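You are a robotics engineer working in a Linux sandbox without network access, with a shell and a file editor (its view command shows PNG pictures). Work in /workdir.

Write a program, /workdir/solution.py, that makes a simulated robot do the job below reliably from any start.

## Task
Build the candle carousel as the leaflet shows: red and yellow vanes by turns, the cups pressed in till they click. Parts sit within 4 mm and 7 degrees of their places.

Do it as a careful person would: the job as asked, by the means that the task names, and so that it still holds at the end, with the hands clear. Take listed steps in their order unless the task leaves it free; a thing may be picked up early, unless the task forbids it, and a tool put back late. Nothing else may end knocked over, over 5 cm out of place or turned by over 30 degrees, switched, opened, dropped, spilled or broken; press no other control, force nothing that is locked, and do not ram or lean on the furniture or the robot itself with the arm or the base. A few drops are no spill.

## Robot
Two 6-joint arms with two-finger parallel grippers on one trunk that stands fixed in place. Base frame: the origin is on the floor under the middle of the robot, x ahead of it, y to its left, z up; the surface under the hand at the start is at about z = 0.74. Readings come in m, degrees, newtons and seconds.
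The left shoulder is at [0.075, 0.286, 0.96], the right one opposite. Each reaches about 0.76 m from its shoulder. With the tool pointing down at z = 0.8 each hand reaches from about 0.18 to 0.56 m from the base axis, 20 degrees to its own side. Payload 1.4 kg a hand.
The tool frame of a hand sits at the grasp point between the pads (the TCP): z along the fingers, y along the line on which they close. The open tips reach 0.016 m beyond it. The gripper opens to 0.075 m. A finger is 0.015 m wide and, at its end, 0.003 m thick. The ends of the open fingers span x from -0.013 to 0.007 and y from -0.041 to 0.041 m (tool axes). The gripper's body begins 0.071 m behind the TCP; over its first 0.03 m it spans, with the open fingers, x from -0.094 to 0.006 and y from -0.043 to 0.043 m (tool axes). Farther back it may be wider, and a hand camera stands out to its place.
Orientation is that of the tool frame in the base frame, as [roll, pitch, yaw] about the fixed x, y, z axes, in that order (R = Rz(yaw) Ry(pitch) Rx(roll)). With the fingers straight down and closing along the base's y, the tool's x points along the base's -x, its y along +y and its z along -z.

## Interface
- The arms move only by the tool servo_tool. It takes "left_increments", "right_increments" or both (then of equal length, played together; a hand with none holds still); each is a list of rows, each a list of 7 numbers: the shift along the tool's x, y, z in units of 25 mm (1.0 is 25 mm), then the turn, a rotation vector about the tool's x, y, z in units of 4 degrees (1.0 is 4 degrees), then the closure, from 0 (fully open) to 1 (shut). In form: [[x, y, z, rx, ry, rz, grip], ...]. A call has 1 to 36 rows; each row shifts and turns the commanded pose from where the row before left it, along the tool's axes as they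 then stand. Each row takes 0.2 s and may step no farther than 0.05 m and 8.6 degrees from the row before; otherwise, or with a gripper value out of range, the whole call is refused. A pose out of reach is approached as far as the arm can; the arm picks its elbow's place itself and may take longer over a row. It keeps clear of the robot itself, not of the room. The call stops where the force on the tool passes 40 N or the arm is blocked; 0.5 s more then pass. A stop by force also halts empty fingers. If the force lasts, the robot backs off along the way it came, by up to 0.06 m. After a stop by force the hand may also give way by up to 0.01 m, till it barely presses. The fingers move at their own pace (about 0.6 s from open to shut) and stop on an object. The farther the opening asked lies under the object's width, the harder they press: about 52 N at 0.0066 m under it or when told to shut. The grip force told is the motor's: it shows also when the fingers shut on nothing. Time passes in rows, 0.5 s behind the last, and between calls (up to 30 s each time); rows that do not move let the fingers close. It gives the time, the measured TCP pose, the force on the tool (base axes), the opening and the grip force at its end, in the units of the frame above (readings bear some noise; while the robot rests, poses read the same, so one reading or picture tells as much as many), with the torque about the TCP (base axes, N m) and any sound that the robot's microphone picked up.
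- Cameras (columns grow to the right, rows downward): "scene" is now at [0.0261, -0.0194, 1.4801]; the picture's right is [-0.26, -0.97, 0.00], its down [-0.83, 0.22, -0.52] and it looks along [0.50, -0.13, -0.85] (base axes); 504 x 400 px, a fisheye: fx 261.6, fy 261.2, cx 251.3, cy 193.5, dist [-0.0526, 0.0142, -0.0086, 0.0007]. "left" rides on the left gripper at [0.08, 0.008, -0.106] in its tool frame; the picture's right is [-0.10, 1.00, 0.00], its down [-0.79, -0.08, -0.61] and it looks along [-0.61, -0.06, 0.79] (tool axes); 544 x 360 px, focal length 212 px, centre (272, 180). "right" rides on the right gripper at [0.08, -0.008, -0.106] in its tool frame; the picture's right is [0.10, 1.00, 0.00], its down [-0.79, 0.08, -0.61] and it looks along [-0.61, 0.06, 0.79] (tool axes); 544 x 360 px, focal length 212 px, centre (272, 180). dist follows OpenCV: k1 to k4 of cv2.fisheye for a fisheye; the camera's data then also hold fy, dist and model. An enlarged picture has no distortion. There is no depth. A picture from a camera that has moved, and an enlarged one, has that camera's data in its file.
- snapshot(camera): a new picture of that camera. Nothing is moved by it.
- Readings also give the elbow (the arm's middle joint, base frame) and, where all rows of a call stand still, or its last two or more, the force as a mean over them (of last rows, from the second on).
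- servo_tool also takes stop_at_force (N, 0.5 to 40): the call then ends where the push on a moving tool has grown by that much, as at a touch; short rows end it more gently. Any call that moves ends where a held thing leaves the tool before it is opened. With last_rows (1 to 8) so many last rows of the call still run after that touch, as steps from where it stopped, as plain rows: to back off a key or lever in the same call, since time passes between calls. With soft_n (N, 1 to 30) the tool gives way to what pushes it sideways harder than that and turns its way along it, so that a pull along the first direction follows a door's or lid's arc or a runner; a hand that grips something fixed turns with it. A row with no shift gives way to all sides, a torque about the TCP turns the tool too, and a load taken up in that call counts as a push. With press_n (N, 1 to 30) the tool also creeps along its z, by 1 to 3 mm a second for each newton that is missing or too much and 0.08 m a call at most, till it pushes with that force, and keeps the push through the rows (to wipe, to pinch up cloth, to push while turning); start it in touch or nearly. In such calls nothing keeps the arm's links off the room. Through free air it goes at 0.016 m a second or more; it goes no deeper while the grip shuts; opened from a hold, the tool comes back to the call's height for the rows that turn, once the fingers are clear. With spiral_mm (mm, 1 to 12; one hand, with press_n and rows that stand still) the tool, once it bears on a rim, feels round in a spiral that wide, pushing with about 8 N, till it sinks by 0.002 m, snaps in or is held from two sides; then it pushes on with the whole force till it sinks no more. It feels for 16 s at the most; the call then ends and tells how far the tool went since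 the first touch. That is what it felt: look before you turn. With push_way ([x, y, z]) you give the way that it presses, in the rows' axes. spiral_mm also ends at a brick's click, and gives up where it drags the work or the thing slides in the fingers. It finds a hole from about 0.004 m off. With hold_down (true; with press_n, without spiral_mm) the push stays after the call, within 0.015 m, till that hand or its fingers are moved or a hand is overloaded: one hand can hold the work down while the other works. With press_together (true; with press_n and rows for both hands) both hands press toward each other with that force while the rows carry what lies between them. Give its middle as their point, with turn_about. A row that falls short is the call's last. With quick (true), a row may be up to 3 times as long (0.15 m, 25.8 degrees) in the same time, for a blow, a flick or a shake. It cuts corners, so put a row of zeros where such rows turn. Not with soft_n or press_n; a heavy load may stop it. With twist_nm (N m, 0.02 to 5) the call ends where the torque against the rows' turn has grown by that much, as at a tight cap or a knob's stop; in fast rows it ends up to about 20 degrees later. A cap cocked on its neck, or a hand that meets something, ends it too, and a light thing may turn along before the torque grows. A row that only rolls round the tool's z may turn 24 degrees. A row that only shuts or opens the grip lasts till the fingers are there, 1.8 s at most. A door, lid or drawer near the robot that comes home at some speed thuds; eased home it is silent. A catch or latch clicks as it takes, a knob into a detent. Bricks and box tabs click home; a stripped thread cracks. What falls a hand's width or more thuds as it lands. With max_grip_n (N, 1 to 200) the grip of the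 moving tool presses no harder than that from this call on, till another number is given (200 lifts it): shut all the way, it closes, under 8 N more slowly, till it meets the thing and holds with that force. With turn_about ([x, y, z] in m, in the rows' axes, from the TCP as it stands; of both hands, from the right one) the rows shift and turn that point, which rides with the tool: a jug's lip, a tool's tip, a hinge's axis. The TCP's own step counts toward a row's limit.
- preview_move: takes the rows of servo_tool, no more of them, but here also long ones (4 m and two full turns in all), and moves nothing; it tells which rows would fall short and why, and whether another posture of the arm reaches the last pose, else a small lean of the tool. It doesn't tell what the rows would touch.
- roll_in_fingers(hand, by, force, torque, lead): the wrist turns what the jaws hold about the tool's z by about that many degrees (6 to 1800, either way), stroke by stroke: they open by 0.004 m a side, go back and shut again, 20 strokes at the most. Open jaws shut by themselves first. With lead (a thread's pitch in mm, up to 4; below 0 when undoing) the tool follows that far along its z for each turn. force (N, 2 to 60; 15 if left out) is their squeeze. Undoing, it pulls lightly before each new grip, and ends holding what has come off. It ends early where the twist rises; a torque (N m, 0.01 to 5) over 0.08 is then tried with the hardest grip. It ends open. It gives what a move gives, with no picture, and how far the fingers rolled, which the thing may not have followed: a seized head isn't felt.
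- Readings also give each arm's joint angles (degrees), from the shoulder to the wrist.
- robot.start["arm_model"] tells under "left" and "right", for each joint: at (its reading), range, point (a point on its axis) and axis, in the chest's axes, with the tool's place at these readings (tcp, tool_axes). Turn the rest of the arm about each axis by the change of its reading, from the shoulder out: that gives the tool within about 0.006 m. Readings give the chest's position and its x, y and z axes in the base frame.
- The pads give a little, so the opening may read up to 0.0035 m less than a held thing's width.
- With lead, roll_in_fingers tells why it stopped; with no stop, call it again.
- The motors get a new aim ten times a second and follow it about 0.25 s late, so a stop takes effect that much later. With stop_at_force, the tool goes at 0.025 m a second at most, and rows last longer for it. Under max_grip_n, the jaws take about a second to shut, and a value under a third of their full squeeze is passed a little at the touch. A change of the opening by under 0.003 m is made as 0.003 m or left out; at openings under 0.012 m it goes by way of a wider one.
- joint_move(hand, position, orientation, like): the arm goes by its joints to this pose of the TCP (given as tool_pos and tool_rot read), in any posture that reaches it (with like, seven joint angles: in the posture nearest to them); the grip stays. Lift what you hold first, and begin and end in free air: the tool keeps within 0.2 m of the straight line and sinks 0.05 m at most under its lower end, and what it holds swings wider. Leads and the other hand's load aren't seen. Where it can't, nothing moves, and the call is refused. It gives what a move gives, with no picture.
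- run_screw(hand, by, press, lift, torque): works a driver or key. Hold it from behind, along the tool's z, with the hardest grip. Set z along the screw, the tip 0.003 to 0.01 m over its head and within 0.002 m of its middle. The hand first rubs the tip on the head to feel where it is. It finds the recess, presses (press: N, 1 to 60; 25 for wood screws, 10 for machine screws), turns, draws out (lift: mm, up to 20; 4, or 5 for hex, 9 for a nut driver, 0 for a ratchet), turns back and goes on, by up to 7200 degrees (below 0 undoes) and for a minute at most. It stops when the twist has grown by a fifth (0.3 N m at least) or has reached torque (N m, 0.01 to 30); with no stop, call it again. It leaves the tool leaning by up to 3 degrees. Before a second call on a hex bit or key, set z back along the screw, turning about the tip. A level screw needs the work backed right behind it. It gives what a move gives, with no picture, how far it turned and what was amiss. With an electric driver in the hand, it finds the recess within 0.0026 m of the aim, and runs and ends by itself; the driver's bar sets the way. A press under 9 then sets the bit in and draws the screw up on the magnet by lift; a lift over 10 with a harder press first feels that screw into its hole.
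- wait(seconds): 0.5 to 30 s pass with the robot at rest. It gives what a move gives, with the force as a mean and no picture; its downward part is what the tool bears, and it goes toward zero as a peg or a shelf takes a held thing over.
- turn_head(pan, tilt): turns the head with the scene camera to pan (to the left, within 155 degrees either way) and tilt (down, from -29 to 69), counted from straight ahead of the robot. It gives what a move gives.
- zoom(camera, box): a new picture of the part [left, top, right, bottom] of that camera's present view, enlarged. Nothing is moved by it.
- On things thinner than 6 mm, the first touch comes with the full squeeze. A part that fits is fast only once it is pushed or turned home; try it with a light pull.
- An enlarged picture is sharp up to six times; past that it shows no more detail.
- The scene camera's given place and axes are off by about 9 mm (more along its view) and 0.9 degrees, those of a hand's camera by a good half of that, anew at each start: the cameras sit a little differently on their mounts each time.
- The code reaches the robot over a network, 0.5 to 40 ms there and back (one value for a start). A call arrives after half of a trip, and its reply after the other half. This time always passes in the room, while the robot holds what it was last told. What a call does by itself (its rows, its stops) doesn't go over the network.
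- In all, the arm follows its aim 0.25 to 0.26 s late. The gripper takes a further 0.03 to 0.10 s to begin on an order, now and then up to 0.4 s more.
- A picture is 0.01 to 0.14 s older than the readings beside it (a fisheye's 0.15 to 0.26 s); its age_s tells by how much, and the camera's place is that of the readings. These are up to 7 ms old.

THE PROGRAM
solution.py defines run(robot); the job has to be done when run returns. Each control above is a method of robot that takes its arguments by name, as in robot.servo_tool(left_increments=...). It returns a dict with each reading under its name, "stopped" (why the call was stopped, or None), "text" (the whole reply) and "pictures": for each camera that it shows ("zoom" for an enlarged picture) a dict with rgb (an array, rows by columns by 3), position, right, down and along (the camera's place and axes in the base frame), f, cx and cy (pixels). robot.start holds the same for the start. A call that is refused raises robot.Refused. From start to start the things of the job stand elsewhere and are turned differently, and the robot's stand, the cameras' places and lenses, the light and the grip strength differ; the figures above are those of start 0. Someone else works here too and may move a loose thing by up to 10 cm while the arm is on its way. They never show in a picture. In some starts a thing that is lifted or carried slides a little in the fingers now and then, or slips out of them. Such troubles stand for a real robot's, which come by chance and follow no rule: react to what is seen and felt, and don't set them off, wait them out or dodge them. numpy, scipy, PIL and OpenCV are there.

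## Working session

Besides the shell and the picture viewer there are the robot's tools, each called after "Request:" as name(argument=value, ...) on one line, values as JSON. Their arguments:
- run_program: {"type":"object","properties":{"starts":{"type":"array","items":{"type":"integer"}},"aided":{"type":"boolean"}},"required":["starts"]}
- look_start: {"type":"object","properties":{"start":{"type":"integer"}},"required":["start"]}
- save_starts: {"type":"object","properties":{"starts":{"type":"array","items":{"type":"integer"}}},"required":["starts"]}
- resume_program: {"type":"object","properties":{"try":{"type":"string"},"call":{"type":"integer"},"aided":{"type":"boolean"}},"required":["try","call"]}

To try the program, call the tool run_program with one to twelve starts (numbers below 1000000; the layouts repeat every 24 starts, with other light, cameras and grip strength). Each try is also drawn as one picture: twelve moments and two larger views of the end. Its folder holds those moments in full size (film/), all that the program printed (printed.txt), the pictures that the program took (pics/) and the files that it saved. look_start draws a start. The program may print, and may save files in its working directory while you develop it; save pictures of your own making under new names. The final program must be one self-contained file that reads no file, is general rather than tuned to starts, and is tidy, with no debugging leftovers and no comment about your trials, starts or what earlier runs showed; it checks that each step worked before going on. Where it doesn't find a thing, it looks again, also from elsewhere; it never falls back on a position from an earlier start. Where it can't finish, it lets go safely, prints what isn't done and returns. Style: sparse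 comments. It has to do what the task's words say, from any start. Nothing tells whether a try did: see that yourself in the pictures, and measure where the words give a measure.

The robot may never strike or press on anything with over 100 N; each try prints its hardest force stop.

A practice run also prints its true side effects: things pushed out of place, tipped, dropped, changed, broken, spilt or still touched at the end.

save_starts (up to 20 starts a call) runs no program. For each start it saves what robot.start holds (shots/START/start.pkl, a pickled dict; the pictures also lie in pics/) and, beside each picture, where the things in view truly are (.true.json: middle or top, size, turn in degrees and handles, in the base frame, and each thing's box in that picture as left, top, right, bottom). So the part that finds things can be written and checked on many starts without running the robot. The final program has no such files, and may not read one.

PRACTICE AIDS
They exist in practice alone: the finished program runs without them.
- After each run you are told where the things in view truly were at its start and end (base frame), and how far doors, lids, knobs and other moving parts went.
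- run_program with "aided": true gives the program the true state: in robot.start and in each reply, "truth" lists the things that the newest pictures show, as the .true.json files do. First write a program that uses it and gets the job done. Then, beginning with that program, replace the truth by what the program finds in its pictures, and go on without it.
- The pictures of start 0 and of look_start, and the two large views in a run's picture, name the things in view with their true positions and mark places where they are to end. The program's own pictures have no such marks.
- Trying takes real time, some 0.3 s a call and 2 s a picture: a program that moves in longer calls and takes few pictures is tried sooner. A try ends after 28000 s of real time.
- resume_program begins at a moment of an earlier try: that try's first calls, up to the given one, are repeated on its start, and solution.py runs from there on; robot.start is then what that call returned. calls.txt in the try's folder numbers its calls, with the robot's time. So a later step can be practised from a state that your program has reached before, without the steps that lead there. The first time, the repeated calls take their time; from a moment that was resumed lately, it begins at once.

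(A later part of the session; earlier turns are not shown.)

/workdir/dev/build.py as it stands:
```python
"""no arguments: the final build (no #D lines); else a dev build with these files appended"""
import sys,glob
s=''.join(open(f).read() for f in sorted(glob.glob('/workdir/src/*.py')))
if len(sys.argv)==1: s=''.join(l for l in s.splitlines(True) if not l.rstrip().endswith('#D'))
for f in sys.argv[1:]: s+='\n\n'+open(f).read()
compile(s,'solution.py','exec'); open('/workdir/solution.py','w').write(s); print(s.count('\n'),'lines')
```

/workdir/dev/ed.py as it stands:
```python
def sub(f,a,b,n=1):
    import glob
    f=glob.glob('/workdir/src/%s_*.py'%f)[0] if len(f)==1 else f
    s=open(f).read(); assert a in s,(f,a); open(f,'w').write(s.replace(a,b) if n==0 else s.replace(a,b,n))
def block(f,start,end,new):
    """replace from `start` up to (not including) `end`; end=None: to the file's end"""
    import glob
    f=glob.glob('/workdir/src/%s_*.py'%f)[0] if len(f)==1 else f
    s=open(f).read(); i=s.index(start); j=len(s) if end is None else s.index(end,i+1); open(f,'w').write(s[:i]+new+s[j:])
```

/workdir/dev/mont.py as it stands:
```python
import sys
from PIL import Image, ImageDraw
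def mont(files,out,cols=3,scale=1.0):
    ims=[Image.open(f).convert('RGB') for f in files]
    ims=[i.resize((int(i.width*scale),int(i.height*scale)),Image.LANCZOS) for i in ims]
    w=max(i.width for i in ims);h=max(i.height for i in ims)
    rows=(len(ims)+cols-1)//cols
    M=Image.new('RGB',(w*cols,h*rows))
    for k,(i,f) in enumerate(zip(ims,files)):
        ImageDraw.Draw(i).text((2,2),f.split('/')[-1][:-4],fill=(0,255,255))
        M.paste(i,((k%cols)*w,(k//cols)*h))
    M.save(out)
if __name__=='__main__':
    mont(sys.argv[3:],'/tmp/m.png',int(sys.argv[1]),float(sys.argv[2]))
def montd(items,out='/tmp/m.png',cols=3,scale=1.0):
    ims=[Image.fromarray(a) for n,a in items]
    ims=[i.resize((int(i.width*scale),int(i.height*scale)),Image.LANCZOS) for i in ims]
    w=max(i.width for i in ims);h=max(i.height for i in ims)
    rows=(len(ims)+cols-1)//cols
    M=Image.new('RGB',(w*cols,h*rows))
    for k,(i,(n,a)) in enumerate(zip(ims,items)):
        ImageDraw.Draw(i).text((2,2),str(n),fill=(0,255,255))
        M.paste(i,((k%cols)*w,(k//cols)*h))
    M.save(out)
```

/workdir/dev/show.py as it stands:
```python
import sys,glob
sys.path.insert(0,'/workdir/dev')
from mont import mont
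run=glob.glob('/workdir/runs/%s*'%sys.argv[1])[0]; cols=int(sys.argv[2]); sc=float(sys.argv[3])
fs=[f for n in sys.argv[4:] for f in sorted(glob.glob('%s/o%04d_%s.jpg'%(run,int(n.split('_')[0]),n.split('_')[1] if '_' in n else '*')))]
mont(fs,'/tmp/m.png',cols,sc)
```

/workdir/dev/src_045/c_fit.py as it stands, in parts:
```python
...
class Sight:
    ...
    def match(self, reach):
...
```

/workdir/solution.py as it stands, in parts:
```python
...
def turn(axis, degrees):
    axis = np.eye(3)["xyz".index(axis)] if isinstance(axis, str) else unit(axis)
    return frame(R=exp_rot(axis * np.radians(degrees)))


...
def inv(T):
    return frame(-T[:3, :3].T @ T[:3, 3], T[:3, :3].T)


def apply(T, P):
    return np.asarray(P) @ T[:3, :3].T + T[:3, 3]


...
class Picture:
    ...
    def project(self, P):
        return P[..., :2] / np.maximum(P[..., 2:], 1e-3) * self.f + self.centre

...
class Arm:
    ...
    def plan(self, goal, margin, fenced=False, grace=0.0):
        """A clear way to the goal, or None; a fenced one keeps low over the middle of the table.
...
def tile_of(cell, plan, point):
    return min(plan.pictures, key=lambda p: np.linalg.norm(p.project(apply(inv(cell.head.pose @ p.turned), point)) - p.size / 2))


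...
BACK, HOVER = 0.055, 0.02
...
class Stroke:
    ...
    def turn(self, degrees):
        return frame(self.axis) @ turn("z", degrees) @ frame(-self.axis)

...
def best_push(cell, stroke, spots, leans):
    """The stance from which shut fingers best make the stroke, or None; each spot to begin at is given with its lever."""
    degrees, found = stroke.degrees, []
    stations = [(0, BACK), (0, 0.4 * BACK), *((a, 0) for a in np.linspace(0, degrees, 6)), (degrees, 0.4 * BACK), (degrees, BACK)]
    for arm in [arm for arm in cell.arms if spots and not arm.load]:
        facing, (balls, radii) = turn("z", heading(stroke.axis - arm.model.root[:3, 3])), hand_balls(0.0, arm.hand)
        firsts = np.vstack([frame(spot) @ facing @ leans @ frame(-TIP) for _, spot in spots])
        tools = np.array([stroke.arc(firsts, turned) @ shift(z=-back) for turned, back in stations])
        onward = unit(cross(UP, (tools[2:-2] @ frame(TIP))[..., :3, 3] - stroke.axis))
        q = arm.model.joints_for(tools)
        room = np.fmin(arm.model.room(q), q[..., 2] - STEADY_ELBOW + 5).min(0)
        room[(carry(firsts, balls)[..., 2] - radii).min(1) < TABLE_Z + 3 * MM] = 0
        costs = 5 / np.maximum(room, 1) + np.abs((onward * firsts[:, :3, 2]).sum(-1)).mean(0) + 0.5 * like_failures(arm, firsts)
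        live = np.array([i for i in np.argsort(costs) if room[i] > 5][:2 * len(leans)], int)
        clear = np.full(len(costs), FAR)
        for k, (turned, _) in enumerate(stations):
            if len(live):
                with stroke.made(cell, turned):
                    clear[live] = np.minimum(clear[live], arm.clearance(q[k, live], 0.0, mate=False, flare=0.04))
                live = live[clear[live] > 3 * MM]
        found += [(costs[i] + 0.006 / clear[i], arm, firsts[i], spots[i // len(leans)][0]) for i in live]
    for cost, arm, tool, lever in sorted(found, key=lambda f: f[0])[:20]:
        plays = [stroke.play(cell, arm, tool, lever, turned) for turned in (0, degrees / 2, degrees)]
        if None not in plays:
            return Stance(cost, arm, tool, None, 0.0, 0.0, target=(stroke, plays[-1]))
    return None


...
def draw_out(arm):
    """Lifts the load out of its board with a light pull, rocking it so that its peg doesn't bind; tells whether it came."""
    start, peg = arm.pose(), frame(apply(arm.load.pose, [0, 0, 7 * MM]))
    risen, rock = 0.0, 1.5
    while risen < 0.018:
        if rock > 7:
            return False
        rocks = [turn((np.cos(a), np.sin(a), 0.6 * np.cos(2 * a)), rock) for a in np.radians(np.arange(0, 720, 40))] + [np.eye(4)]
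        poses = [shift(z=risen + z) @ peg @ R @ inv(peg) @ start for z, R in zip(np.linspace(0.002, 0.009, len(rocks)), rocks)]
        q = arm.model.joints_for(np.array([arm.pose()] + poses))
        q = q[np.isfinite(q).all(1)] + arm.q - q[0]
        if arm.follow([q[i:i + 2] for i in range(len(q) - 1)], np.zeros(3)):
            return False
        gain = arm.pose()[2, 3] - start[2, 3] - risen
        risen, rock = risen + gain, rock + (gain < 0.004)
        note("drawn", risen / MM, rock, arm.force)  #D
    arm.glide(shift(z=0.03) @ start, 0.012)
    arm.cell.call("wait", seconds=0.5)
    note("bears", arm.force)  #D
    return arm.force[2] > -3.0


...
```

```bash
cd /workdir; python3 dev/build.py; grep -n " carousel " runs/045_start101/log.txt | cut -c1-120 | head -6; for d in runs/045_*; do echo "== $d"; grep -E "TROUBLE|gone|LIFTED| 180 \[|thud|changed|board moved|seated\? .* 0\.[5-9]" $d/log.txt | cut -c1-170; done
```

```text
2913 lines
6:44 61/154 carousel [0.83] [0.56 0.12] [51.1]
7:70 94/199 carousel [0.82] [0.56 0.12] [51.1]
8:96 124/238 carousel [0.82] [0.56 0.12] [51.1]
30:156 207/356 carousel [0.87 0.79] [0.56 0.12] [51.1, 92.4]
52:203 272/448 carousel [0.87 0.77 0.73] [0.56 0.12] [51.1, 91.8]
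57:221 306/490 carousel [0.87 0.76 0.76] [0.56 0.12] [51.1, 37.8]
== runs/045_start100
332 504/861 TROUBLE the left hand was stopped (stopped in row 4 (left hand): the held thing left the tool; the commanded pose is now the measured one)
== runs/045_start101
860 1364/2149 changed yellow vane
896 1434/2265 changed yellow vane
== runs/045_start102
166 220/429 TROUBLE the pumpkin isn't where it was
356 507/895 TROUBLE the pumpkin doesn't go into its place
366 520/923 changed pumpkin
383 554/984 changed pumpkin
== runs/045_start103
330 480/762 TROUBLE the left arm was stopped on its way (stopped in row 8 (left hand): the held thing left the tool; the commanded pose is now the measured one)
876 1372/2164 TROUBLE the red vane sticks in its board
== runs/045_start105
43 53/164 changed candle
43 53/164 changed candle
== runs/045_start107
228 326/561 changed pumpkin
300 450/744 TROUBLE the right hand doesn't reach that far
== runs/045_start109
667 1020/1706 changed yellow vane
941 1497/2498 board moved 0.77 [1.3 -2.7 0.0 -0.0 -0.0 0.4]
1013 1638/2737 board moved 0.87 [-3.8 -0.6 0.0 0.0 -0.0 -0.4]
== runs/045_start111
133 176/315 TROUBLE the pumpkin isn't where it was
== runs/045_start95
677 1025/1713 changed yellow vane
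865 1330/2222 board moved 0.75 [0.2 -3.3 0.0 0.0 -0.0 0.1]
== runs/045_start96
== runs/045_start97
170 246/426 TROUBLE the pumpkin isn't where it was
== runs/045_start99
371 566/946 TROUBLE the cup isn't where it was
```

```bash
cd /workdir; python3 - <<'E'
import glob,re
for f in sorted(glob.glob('runs/045_*/log.txt')):
    n=0; low=[]
    for l in open(f):
        m=re.match(r"(\d+) \S+ observe \[(.*?)\] \[(.*?)\] (\d+) (-?\d+) \[(.*?)\] \[(.*?)\]",l)
        if m:
            s=[float(x) for x in m[3].split()]; marks=[float(x) for x in m[6].split()]; cnt=[float(x) for x in m[7].split()]
            if min(s)<0.45 or any(a<0.35 and c>40 for a,c in zip(marks,cnt)): low.append((m[1],m[2].replace("'",''),s,m[4],m[5],marks,[int(c) for c in cnt]))
    fits=sum('ROUTE' in l and ' held ' in l and 'meet' not in l and 'stop' not in l for l in open(f))
    print(f.split('/')[1],'fit routes',fits,'closer',sum(' closer ' in l for l in open(f)))
    for x in low: print('   ',*x)
E
```

```text
045_start100 fit routes 18 closer 18
    190 turntable, pumpkin [0.43, 0.6] 0 0 [0.34, 0.64, 0.59, 0.63] [226, 158, 170, 68]
    311 turntable, pumpkin [0.39, 0.64] 0 0 [0.34, 0.69, 0.52, 0.68] [203, 154, 134, 52]
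045_start101 fit routes 18 closer 17
    347 turntable, pumpkin [0.44, 0.62] 0 0 [0.44, 0.67, 0.48, 0.64] [210, 143, 142, 135]
    950 yellow vane [0.58] 0 0 [0.34, 0.81] [178, 227]
045_start102 fit routes 18 closer 20
    371 pumpkin [0.47] 0 0 [0.58, 0.31] [137, 56]
045_start103 fit routes 18 closer 20
045_start105 fit routes 17 closer 18
    279 turntable, pumpkin [0.42, 0.69] 0 0 [0.39, 0.78, 0.49, 0.62] [190, 185, 146, 83]
    1080 hub, yellow vane [0.41, 0.66] 0 0 [0.74, 0.71, 0.34, 0.64] [41, 222, 95, 172]
045_start107 fit routes 17 closer 18
    951 hub, yellow vane [0.59, 0.42] 0 0 [0.65, 0.62, 0.6, 0.36] [134, 100, 123, 241]
    965 hub, yellow vane [0.53, 0.41] 0 0 [0.59, 0.66, 0.51, 0.41] [139, 31, 75, 202]
045_start109 fit routes 17 closer 17
    131 pumpkin [0.53] 0 0 [0.61, 0.33] [245, 52]
    980 yellow vane [0.5] 0 0 [0.61, 0.25] [178, 47]
045_start111 fit routes 17 closer 18
045_start95 fit routes 17 closer 17
    281 turntable, pumpkin [0.4, 0.57] 0 0 [0.39, 0.65, 0.47, 0.55] [220, 150, 135, 111]
045_start96 fit routes 17 closer 17
    258 turntable, pumpkin [0.44, 0.65] 0 0 [0.36, 0.7, 0.57, 0.64] [170, 175, 155, 100]
045_start97 fit routes 17 closer 18
    279 turntable, pumpkin [0.39, 0.6] 0 0 [0.35, 0.61, 0.5, 0.68] [185, 167, 138, 75]
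    975 yellow vane [0.44] 0 0 [0.45, 0.47] [241, 91]
045_start99 fit routes 17 closer 21
    988 hub, yellow vane [0.43, 0.61] 0 0 [0.6, 0.57, 0.45, 0.69] [23, 119, 168, 176]
```

```bash
cd /workdir; for x in 100:332 103:330; do r=${x%:*}; n=${x#*:}; echo "== $r"; awk -v n=$n '$1>=n-22 && $1<=n+26' runs/045_start$r/log.txt | cut -c1-190; done; echo == 102; awk '$1>=296 && $1<=400' runs/045_start102/log.txt | cut -c1-170; echo == 107; awk '$1>=280 && $1<=320' runs/045_start107/log.txt | cut -c1-170
```

```text
== 100
311 466/809 observe ['turntable', 'pumpkin'] [0.39 0.64] 0 0 [0.34 0.69 0.52 0.68] [203.0 154.0 134.0 52.0] [-0.8 0.3 -0.8 0.7 -0.1 -2.6] [0.06 -0.62 0.12 -0.87 -0.86 0.84] cam [-0.8 -1.1 -1
311 466/809 misfit 1.16 -0.01 2.00
321 486/839 carousel [0.82 0.70 0.73 0.74 0.82] [0.46 0.08] [-174.0, 68.1]
322 488/840 CHECKPOINT 322 
322 488/842 ROUTE cup 1.15 loose left 0.47 [0.8 -4.4 35.8]  left 0.68 0 lean 29.99 30.00
324 492/848 closer cup 0.78 [-4.0 3.1 4.4 0.6 0.8 1.2]
329 500/855 at grasp [1.2 -0.3 1.1 -0.3 -0.6 -0.4]
330 501/857 closed cup 22.50 24.00
332 504/861 TEXT servo_tool stopped in row 4 (left hand): the held thing left the tool; the commanded pose is now the measured one
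332 504/861 TROUBLE the left hand was stopped (stopped in row 4 (left hand): the held thing left the tool; the commanded pose is now the measured one)
338 507/872 carousel [0.82 0.69 0.73 0.75 0.82] [0.46 0.09] [-174.0, 68.2]
340 510/877 CHECKPOINT 340 
340 510/879 ROUTE cup 1.17 loose left 0.49 [-0.8 -4.4 35.8]  left 0.68 0 lean 30.02 30.00
342 514/884 closer cup 0.84 [-3.8 4.4 4.2 0.5 0.7 -0.2]
348 523/891 at grasp [0.18 -0.43 0.78 -0.18 0.03 -0.33]
349 524/893 closed cup 22.80 24.00
354 528/902 observe ['cup'] [0.64] 0 0 [0.65 0.70] [187.0 124.0] [-0.15 0.22 0.30 -0.56 0.48 -0.51] cam [-0.55 0.08 0.74 0.30 0.10 0.13]
355 529/903 CHECKPOINT 355 
355 529/903 ROUTE cup 0.52 held left 0.00 [-0.9 -5.0 35.4]  left 0.52 0 lean 30.22 30.63
357 537/917 over 0.47 1.28 25.60 0.20
== 103
314 456/725 carousel [0.81 0.72 0.67 0.78 0.76] [0.50 0.03] [61.9, 118.5]
315 458/727 CHECKPOINT 315 
315 458/729 ROUTE cup 1.15 loose left 0.46 [-0.0 -4.5 35.8]  left 0.68 0 lean 29.94 30.00
317 463/734 closer cup 0.84 [-1.2 0.5 4.8 0.6 0.2 -1.6]
322 470/741 at grasp [-0.56 -0.47 0.27 -0.49 0.70 0.08]
323 471/743 closed cup 22.80 24.00
328 475/752 observe ['cup'] [0.66] 0 0 [0.64 0.84] [185.0 72.0] [-0.5 0.6 2.2 -0.6 0.7 0.1] cam [0.07 0.23 0.44 0.19 -0.03 0.01]
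329 476/755 CHECKPOINT 329 
329 476/755 ROUTE cup 0.64 held left 0.00 [0.1 -5.5 33.5]  left 0.64 0 lean 30.81 30.60
330 480/762 TEXT servo_tool stopped in row 8 (left hand): the held thing left the tool; the commanded pose is now the measured one
330 480/762 TROUBLE the left arm was stopped on its way (stopped in row 8 (left hand): the held thing left the tool; the commanded pose is now the measured one)
336 483/771 carousel [0.82 0.72 0.72 0.77 0.76] [0.50 0.03] [61.9, 118.5]
338 486/776 CHECKPOINT 338 
338 486/777 ROUTE cup 1.22 loose left 0.50 [-0.8 -4.4 35.8]  left 0.72 0 lean 29.96 29.99
340 490/782 closer cup 0.88 [0.3 0.2 2.4 0.6 0.1 1.7]
346 499/790 at grasp [1.1 -0.7 0.9 -0.4 -0.0 0.2]
347 500/792 closed cup 22.80 24.00
352 504/801 observe ['cup'] [0.70] 0 0 [0.71 0.85] [173.0 58.0] [-0.5 -2.1 2.5 -0.4 0.5 -0.4] cam [0.20 -0.07 0.06 -0.01 -0.06 -0.04]
353 505/803 CHECKPOINT 353 
353 505/803 ROUTE cup 0.68 held left 0.00 [-0.6 -2.6 33.3]  left 0.68 0 lean 30.60 30.48
356 511/812 over 0.19 0.66 25.19 0.19
== 102
296 411/736 observe ['turntable', 'pumpkin'] [0.66 0.50] 0 0 [0.76 0.58 0.63 0.49] [190.0 141.0 224.0 197.0] [0.42 0.19 0.14 0.10 0.18 0.05] [-0.1 -0.7 -0.2 -1.4 0.7 0.1]
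296 411/736 misfit 0.01 15.94 1.65
297 414/739 over 1.65 0.72 13.28 0.47
298 416/740 enter 3.31 12.00 0.72 F [-0.4 -1.4 1.1]
299 417/742 enter 2.47 8.49 1.61 F [-0.6 0.3 1.6]
300 418/744 enter 2.07 8.42 1.09 F [-0.2 -0.8 1.3]
301 421/748 rubbed 1.05 7.81 0.61 F [-0.4 -0.6 2.1]
302 424/753 rubbed 0.40 7.23 0.45 F [-0.5 -1.6 2.1]
303 426/755 down 4.22 7.51 2.13 F [-1.3 -1.5 1.9]
304 426/756 bear 3 4.59 7.57 2.24 F [0.0 0.1 3.3]
305 427/758 bear 6 4.61 5.79 2.58 F [0.3 0.4 5.5]
306 428/760 bear 10 4.24 4.28 2.75 F [-0.1 0.0 10.1]
309 429/771 observe ['turntable', 'pumpkin'] [0.60 0.46] 0 0 [0.72 0.61 0.54 0.38] [193.0 142.0 215.0 189.0] [-0.5 -0.6 -0.2 -0.6 -0.4 -5.9] [-0.8 0.6 0.7 1.6 0.6 0.0] ca
309 429/771 misfit 1.11 9.26 5.16
316 443/787 over 0.32 0.53 18.10 0.32
318 443/794 observe ['turntable', 'pumpkin'] [0.65 0.48] 0 0 [0.76 0.58 0.60 0.45] [183.0 141.0 225.0 195.0] [-0.12 -0.16 -0.74 0.51 0.28 -0.14] [-0.1 -0.6 -0.6 -1.1 1.1 
318 443/794 misfit 0.66 17.88 1.63
319 448/799 over 1.63 0.42 13.45 0.38
320 450/801 enter 0.95 11.61 0.43 F [0.40 -0.90 0.60]
321 451/803 enter 0.91 9.51 0.89 F [0.80 0.60 1.00]
322 452/805 enter 2.44 9.53 1.17 F [-1.7 -1.6 2.4]
323 455/810 rubbed 1.01 9.31 0.83 F [-0.40 0.30 0.70]
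324 458/815 rubbed 0.56 9.01 0.43 F [-0.6 -0.5 1.3]
328 464/822 over 0.90 0.31 18.34 0.12
330 464/826 observe ['turntable', 'pumpkin'] [0.66 0.50] 0 0 [0.74 0.58 0.63 0.48] [185.0 140.0 226.0 198.0] [0.4 1.0 0.8 0.1 0.1 0.9] [-0.49 0.42 0.17 0.19 0.50 0.19] ca
330 464/826 misfit 0.54 17.61 0.34
336 472/836 over 0.89 1.15 12.54 0.06
337 474/838 enter 1.38 12.00 0.48 F [-0.20 -0.90 0.50]
338 475/840 enter 1.76 9.85 1.24 F [-0.10 0.40 0.70]
339 476/841 enter 2.92 9.08 0.42 F [-0.2 -1.4 0.3]
340 479/848 rubbed 1.35 7.98 0.42 F [-1.0 -1.1 1.6]
341 482/853 rubbed 0.68 7.98 0.25 F [-0.8 -2.1 1.0]
345 488/861 over 0.60 0.95 17.88 0.83
347 488/867 observe ['turntable', 'pumpkin'] [0.63 0.50] 0 0 [0.74 0.58 0.59 0.48] [191.0 141.0 227.0 204.0] [-0.22 -0.33 -0.76 -0.06 0.06 0.40] [0.14 -0.45 0.31 -0.33 -0
347 488/867 misfit 1.31 18.94 0.85
350 495/876 over 0.10 0.58 14.20 0.10
351 496/878 enter 0.29 9.79 0.44 F [-0.9 -0.5 1.8]
352 498/880 enter 2.21 9.68 1.04 F [-0.8 -0.3 1.8]
353 499/882 enter 2.31 9.49 1.04 F [-1.0 -0.8 2.7]
354 502/887 rubbed 1.60 9.30 0.57 F [-1.4 -0.5 2.5]
355 505/893 rubbed 0.65 9.18 0.77 F [0.0 -0.1 2.7]
356 507/895 TROUBLE the pumpkin doesn't go into its place
360 510/902 observe ['pumpkin'] [0.57] 0 0 [0.60 0.67] [138.0 43.0] [-0.0 0.5 -0.7 1.5 1.0 0.1] cam [-0.11 0.39 -0.09 0.10 0.04 0.07]
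366 520/923 carousel [0.83 0.74 0.73] [0.50 -0.01] [72.8, 148.2]
366 520/923 changed pumpkin
366 520/923 seated? pumpkin 0.02 95
366 520/924 seated? pumpkin 0.07 69
368 523/928 CHECKPOINT 368 
368 523/945 ROUTE pumpkin 2.56 held right 0.00 [-0.3 11.3 30.4] stop right 0.51 0 lean 29.98 19.70
371 539/964 observe ['pumpkin'] [0.47] 0 0 [0.58 0.31] [137.0 56.0] [1.8 -0.5 -1.3 -3.4 -0.6 -3.2] cam [-0.95 0.38 -0.27 0.15 0.32 -0.02]
383 554/984 carousel [0.83 0.75 0.73] [0.50 -0.01] [72.8, 148.2]
383 554/984 changed pumpkin
383 554/984 seated? pumpkin 0.02 95
383 554/984 seated? pumpkin 0.07 70
385 558/989 CHECKPOINT 385 
385 558/993 ROUTE pumpkin 1.57 loose right 0.75 [-0.0 6.9 32.8]  right 0.82 0 lean 22.92 50.02
387 564/999 closer pumpkin 0.83 [0.1 -3.4 0.5 1.6 0.2 -0.5]
391 569/1004 at grasp [-0.32 -0.04 -0.21 -0.29 -0.04 0.07]
392 571/1006 closed pumpkin 30.80 32.60
397 575/1013 observe ['pumpkin'] [0.80] 0 0 [0.84 0.82] [226.0 123.0] [-0.60 -0.06 0.27 0.05 0.42 0.79] cam [-0.11 -0.53 0.35 -0.16 -0.03 -0.08]
398 576/1014 CHECKPOINT 398 
398 576/1015 ROUTE pumpkin 0.68 held right 0.00 [0.0 6.7 32.5]  right 0.68 0 lean 24.59 49.95
400 584/1026 over 0.74 0.94 25.68 0.79
== 107
281 426/700 over 0.63 0.44 25.91 0.61
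285 431/713 observe ['turntable', 'pumpkin'] [0.57 0.73] 0 0 [0.66 0.67 0.54 0.81] [135.0 155.0 200.0 224.0] [0.4 -0.9 1.5 0.1 0.5 0.3] [1.4 1.2 1.6 2.7 -2.7 0.1] cam [1.
285 431/713 misfit 1.83 25.77 3.51
286 434/717 over 3.51 0.66 18.54 0.28
288 434/720 observe ['turntable', 'pumpkin'] [0.57 0.73] 0 0 [0.64 0.67 0.56 0.82] [142.0 156.0 185.0 219.0] [0.23 -0.41 -0.28 0.15 0.09 0.10] [0.34 -0.11 0.15 -0.00 -0.4
288 434/720 misfit 0.30 19.07 0.51
289 437/723 over 0.51 0.49 14.26 0.42
290 439/725 enter 3.03 13.47 0.76 F [-0.80 0.20 0.60]
291 440/727 enter 2.74 12.34 1.09 F [2.4 -0.4 2.0]
292 442/729 enter 0.91 6.76 0.28 F [-4.1 -0.2 1.4]
293 443/731 down 0.84 3.05 0.15 F [-1.00 0.30 1.00]
294 444/733 bear 3 0.08 -0.09 0.48 F [3.2 -1.0 3.6]
297 444/737 observe ['turntable', 'pumpkin'] [0.52 0.71] 0 0 [0.64 0.71 0.45 0.77] [142.0 155.0 133.0 185.0] [-1.4 0.4 0.1 0.4 -0.3 -0.4] [-0.59 -0.20 -0.03 -0.27 0.46 0.
297 444/738 misfit 1.27 0.45 1.62
300 450/744 TROUBLE the right hand doesn't reach that far
306 459/758 carousel [0.85 0.68 0.74 0.75 0.77] [0.51 0.03] [86.0, 21.6]
307 461/760 CHECKPOINT 307 
307 461/762 ROUTE cup 1.23 loose left 0.52 [-1.5 -2.7 36.5]  left 0.71 0 lean 20.09 20.00
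309 466/767 closer cup 0.84 [0.1 0.2 2.5 0.2 0.4 -0.9]
315 475/775 at grasp [0.2 0.3 1.0 0.5 0.2 -0.1]
316 476/776 closed cup 23.00 24.00
```

```bash
cd /workdir; awk '$1>=225 && $1<=296' runs/045_start102/log.txt | cut -c1-200; python3 dev/show.py 045_start102 3 0.8 296 318 371
```

```text
225 293/540 observe ['turntable', 'pumpkin'] [0.56 0.69] 0 0 [0.47 0.72 0.67 0.70] [207.0 206.0 241.0 125.0] [-0.10 -0.57 -0.05 0.22 -0.14 -0.06] [-0.0 -0.0 0.0 -0.1 -0.7 1.1] cam [-2.6 -0.8 -0.8 -0.1
225 293/540 misfit 0.32 1.34 1.09
235 308/559 carousel [0.84 0.74 0.72] [0.50 -0.01] [72.8, 154.7]
236 310/560 CHECKPOINT 236 
236 310/566 ROUTE pumpkin 2.14 loose right 0.72 [0.0 6.9 32.8]  right 1.43 0 lean 22.32 50.04
238 316/572 closer pumpkin 0.78 [2.3 -2.5 -1.3 -1.0 0.8 0.0]
244 324/579 at grasp [-1.0 0.0 -0.2 -0.4 0.3 -0.0]
245 326/581 closed pumpkin 30.90 32.60
250 330/589 observe ['pumpkin'] [0.66] 5 0 [0.64 0.85] [144.0 69.0] [-2.4 0.6 -3.6 0.1 0.5 0.4] cam [0.32 -0.07 0.31 -0.05 -0.14 0.01]
251 331/590 CHECKPOINT 251 
251 331/591 ROUTE pumpkin 1.33 held right 0.00 [-0.0 10.8 31.7]  right 1.33 0 lean 21.51 49.55
253 341/604 over 0.51 1.72 26.68 0.74
257 348/621 observe ['turntable', 'pumpkin'] [0.68 0.48] 0 0 [0.78 0.63 0.65 0.39] [177.0 141.0 231.0 154.0] [-1.7 1.1 0.8 0.1 0.3 -0.3] [-3.5 -4.3 0.2 -8.2 6.9 1.0] cam [-0.66 0.22 -0.84 0.24 0.27 -0
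257 348/621 misfit 4.62 25.65 10.04
263 360/635 over 0.73 0.88 18.93 0.30
265 360/641 observe ['turntable', 'pumpkin'] [0.67 0.49] 0 0 [0.78 0.58 0.62 0.45] [180.0 142.0 222.0 191.0] [-0.43 0.71 0.27 -0.13 0.01 0.27] [-0.5 -1.7 0.6 -3.5 1.1 0.7] cam [-1.3 1.0 -1.3 0.2 0.3 0
265 360/641 misfit 1.59 19.26 3.76
267 367/649 over 0.28 0.36 13.17 0.27
268 368/651 enter 0.99 9.86 0.30 F [0.3 -1.5 -0.1]
269 369/653 enter 2.91 9.20 0.76 F [0.60 0.70 0.90]
270 371/655 enter 4.84 8.96 2.29 F [-0.5 1.4 1.4]
271 374/660 rubbed 2.03 8.79 0.48 F [-0.7 -0.8 1.7]
272 377/665 rubbed 1.88 8.70 0.21 F [-0.4 -1.0 2.3]
273 378/667 over 0.51 0.25 15.76 0.51
275 378/681 observe ['turntable', 'pumpkin'] [0.66 0.48] 0 0 [0.77 0.58 0.62 0.44] [184.0 141.0 218.0 198.0] [0.3 0.6 0.9 0.1 0.0 3.5] [-0.12 -0.14 0.21 -0.46 0.73 0.41] cam [-1.6 1.4 -1.2 0.1 0.3 -0.
275 378/681 misfit 1.88 15.09 1.31
277 386/688 over 0.14 0.24 11.99 0.32
278 387/690 enter 0.51 9.99 0.28 F [-1.4 -0.9 -0.6]
279 388/692 enter 2.33 8.43 0.88 F [-1.1 -2.2 2.2]
280 389/693 enter 2.04 8.40 0.58 F [-0.8 -2.2 0.8]
281 392/698 rubbed 0.42 7.76 0.39 F [0.0 -1.3 0.5]
282 395/703 rubbed 0.56 7.65 0.40 F [-1.0 -0.1 2.1]
283 397/704 down 2.27 7.66 1.43 F [-0.3 1.3 1.5]
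284 398/705 bear 3 2.88 7.51 1.49 F [0.2 1.6 2.1]
285 398/707 bear 6 2.66 5.93 1.46 F [-0.3 0.5 5.1]
286 400/709 bear 10 2.53 4.48 1.70 F [0.4 0.9 9.4]
289 400/717 observe ['turntable', 'pumpkin'] [0.63 0.47] 0 0 [0.74 0.62 0.58 0.39] [192.0 141.0 212.0 187.0] [-0.1 -0.6 -0.1 -0.1 -0.1 -4.9] [-0.18 0.46 0.55 0.76 -0.52 0.23] cam [-1.2 0.8 -2.2 0.1 0.
289 400/718 misfit 0.41 9.52 2.78
294 411/730 over 0.13 1.00 16.47 0.13
296 411/736 observe ['turntable', 'pumpkin'] [0.66 0.50] 0 0 [0.76 0.58 0.63 0.49] [190.0 141.0 224.0 197.0] [0.42 0.19 0.14 0.10 0.18 0.05] [-0.1 -0.7 -0.2 -1.4 0.7 0.1] cam [-1.0 1.3 -1.0 0.1 0.4 0.
296 411/736 misfit 0.01 15.94 1.65
```

View /tmp/m.png

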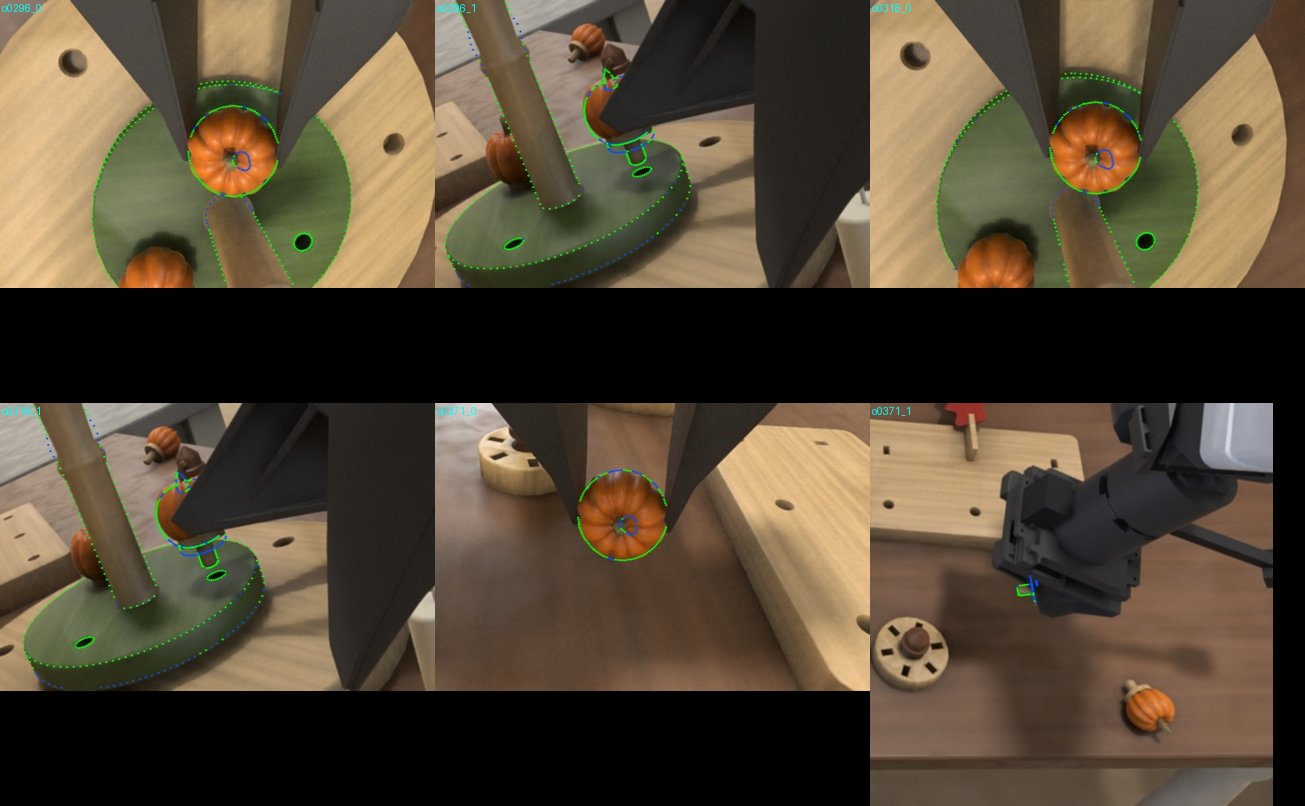

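```bash
cd /workdir; sed -n 1,32p solution.py; grep -nE "#" solution.py | cut -c1-150; grep -nE "open\(|pickle|note\(|keep\(|checkpoint|truth|SKIP|import " solution.py; grep -niE "start [0-9]|trial|earlier run|run [0-9]" solution.py; awk 'length>128 {print FNR": "length}' solution.py
```

```text
"""Builds the candle carousel: turntable, pumpkins, cups, candles, hub, red vanes, yellow vanes."""
import collections
import contextlib
import functools
import itertools

import cv2
import numpy as np
from scipy.sparse.csgraph import dijkstra
from scipy.spatial.distance import cdist
from scipy.spatial.transform import Rotation

MM = 1e-3
TABLE_Z = 0.74
UP = np.array([0.0, 0.0, 1.0])
HANDS = ("left", "right")


# ---------------------------------------------------------------- rigid motions

def unit(v):
    v = np.asarray(v, float)
    return v / (np.linalg.norm(v, axis=-1, keepdims=True) + 1e-12)


def cross(a, b):
    a, b = np.asarray(a), np.asarray(b)
    return a[..., [1, 2, 0]] * b[..., [2, 0, 1]] - a[..., [2, 0, 1]] * b[..., [1, 2, 0]]


def skew(v):
    return np.array([[0, -v[2], v[1]], [v[2], 0, -v[0]], [-v[1], v[0], 0.0]])
19:# ---------------------------------------------------------------- rigid motions
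108:# ---------------------------------------------------------------- solids
307:# ---------------------------------------------------------------- the kit, in mm; a part's origin is its foot
332:FLIP = LEAF @ turn("x", 180) @ inv(LEAF)  # turns a vane over so that its leaf looks the same
399:# ---------------------------------------------------------------- colours
402:# From pale to deep, as log(red / green) and log(green / blue), and the width of that band.
436:# ---------------------------------------------------------------- fitting shapes to pictures
655:# ---------------------------------------------------------------- the arms
787:# ---------------------------------------------------------------- keeping clear
954:# ---------------------------------------------------------------- moving an arm
1246:# ---------------------------------------------------------------- the robot and its head
1365:# ---------------------------------------------------------------- finding things
1765:# ---------------------------------------------------------------- looking from the hands
1767:UNSEEN = 0.2  # a fit that scores less tells nothing
2019:# ---------------------------------------------------------------- ways to hold a part
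2025:STEADY_ELBOW = -54  # stretched farther, the arm is apt to jerk
2026:# Where the fingertips push the carousel round: mm from its axis, mm over the part's foot, degrees behind the part.
2028:# Ways to turn a lying vane: the point that is pushed and the one it turns about, heights of the fingertips in mm,
2029:# the sense (1 where the fingers come against an overhang, not up a slope) and a cost.
2473:# ---------------------------------------------------------------- taking, handing over, fitting
2762:# ---------------------------------------------------------------- the job
2771:# Besides a step that fails, a fit or a plan may find no answer.
2:import collections
3:import contextlib
4:import functools
5:import itertools
7:import cv2
8:import numpy as np
9:from scipy.sparse.csgraph import dijkstra
10:from scipy.spatial.distance import cdist
11:from scipy.spatial.transform import Rotation
1461: 129
2300: 130
2527: 130
```

```bash
cd /workdir/dev; cat > e_tmp.py <<'E'
from ed import *
sub('h','''    return min(plan.pictures, key=lambda p: np.linalg.norm(p.project(apply(inv(cell.head.pose @ p.turned), point)) - p.size / 2))''',
'''    return min(plan.pictures,
               key=lambda p: np.linalg.norm(p.project(apply(inv(cell.head.pose @ p.turned), point)) - p.size / 2))''')
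sub('j','''(degrees, 0.4 * BACK), (degrees, BACK)]''','''(degrees, 0.4 * BACK),
                (degrees, BACK)]''')
sub('k','''        rocks = [turn((np.cos(a), np.sin(a), 0.6 * np.cos(2 * a)), rock) for a in np.radians(np.arange(0, 720, 40))] + [np.eye(4)]
''','''        rocks = [turn((np.cos(a), np.sin(a), 0.6 * np.cos(2 * a)), rock) for a in np.radians(np.arange(0, 720, 40))]
        rocks.append(np.eye(4))
''')
E
python3 e_tmp.py; cd ..; python3 dev/build.py; python3 dev/t_lint.py | head -3; awk 'length>128 {print FNR": "length}' solution.py; cp -r src dev/src_046; cp solution.py dev/solution_046.py; md5sum solution.py
```

```text
2916 lines
unused top: ['run']
unused methods: []
unused attrs: set()
31426f94f032c396d506f0a095b8b165  solution.py
```

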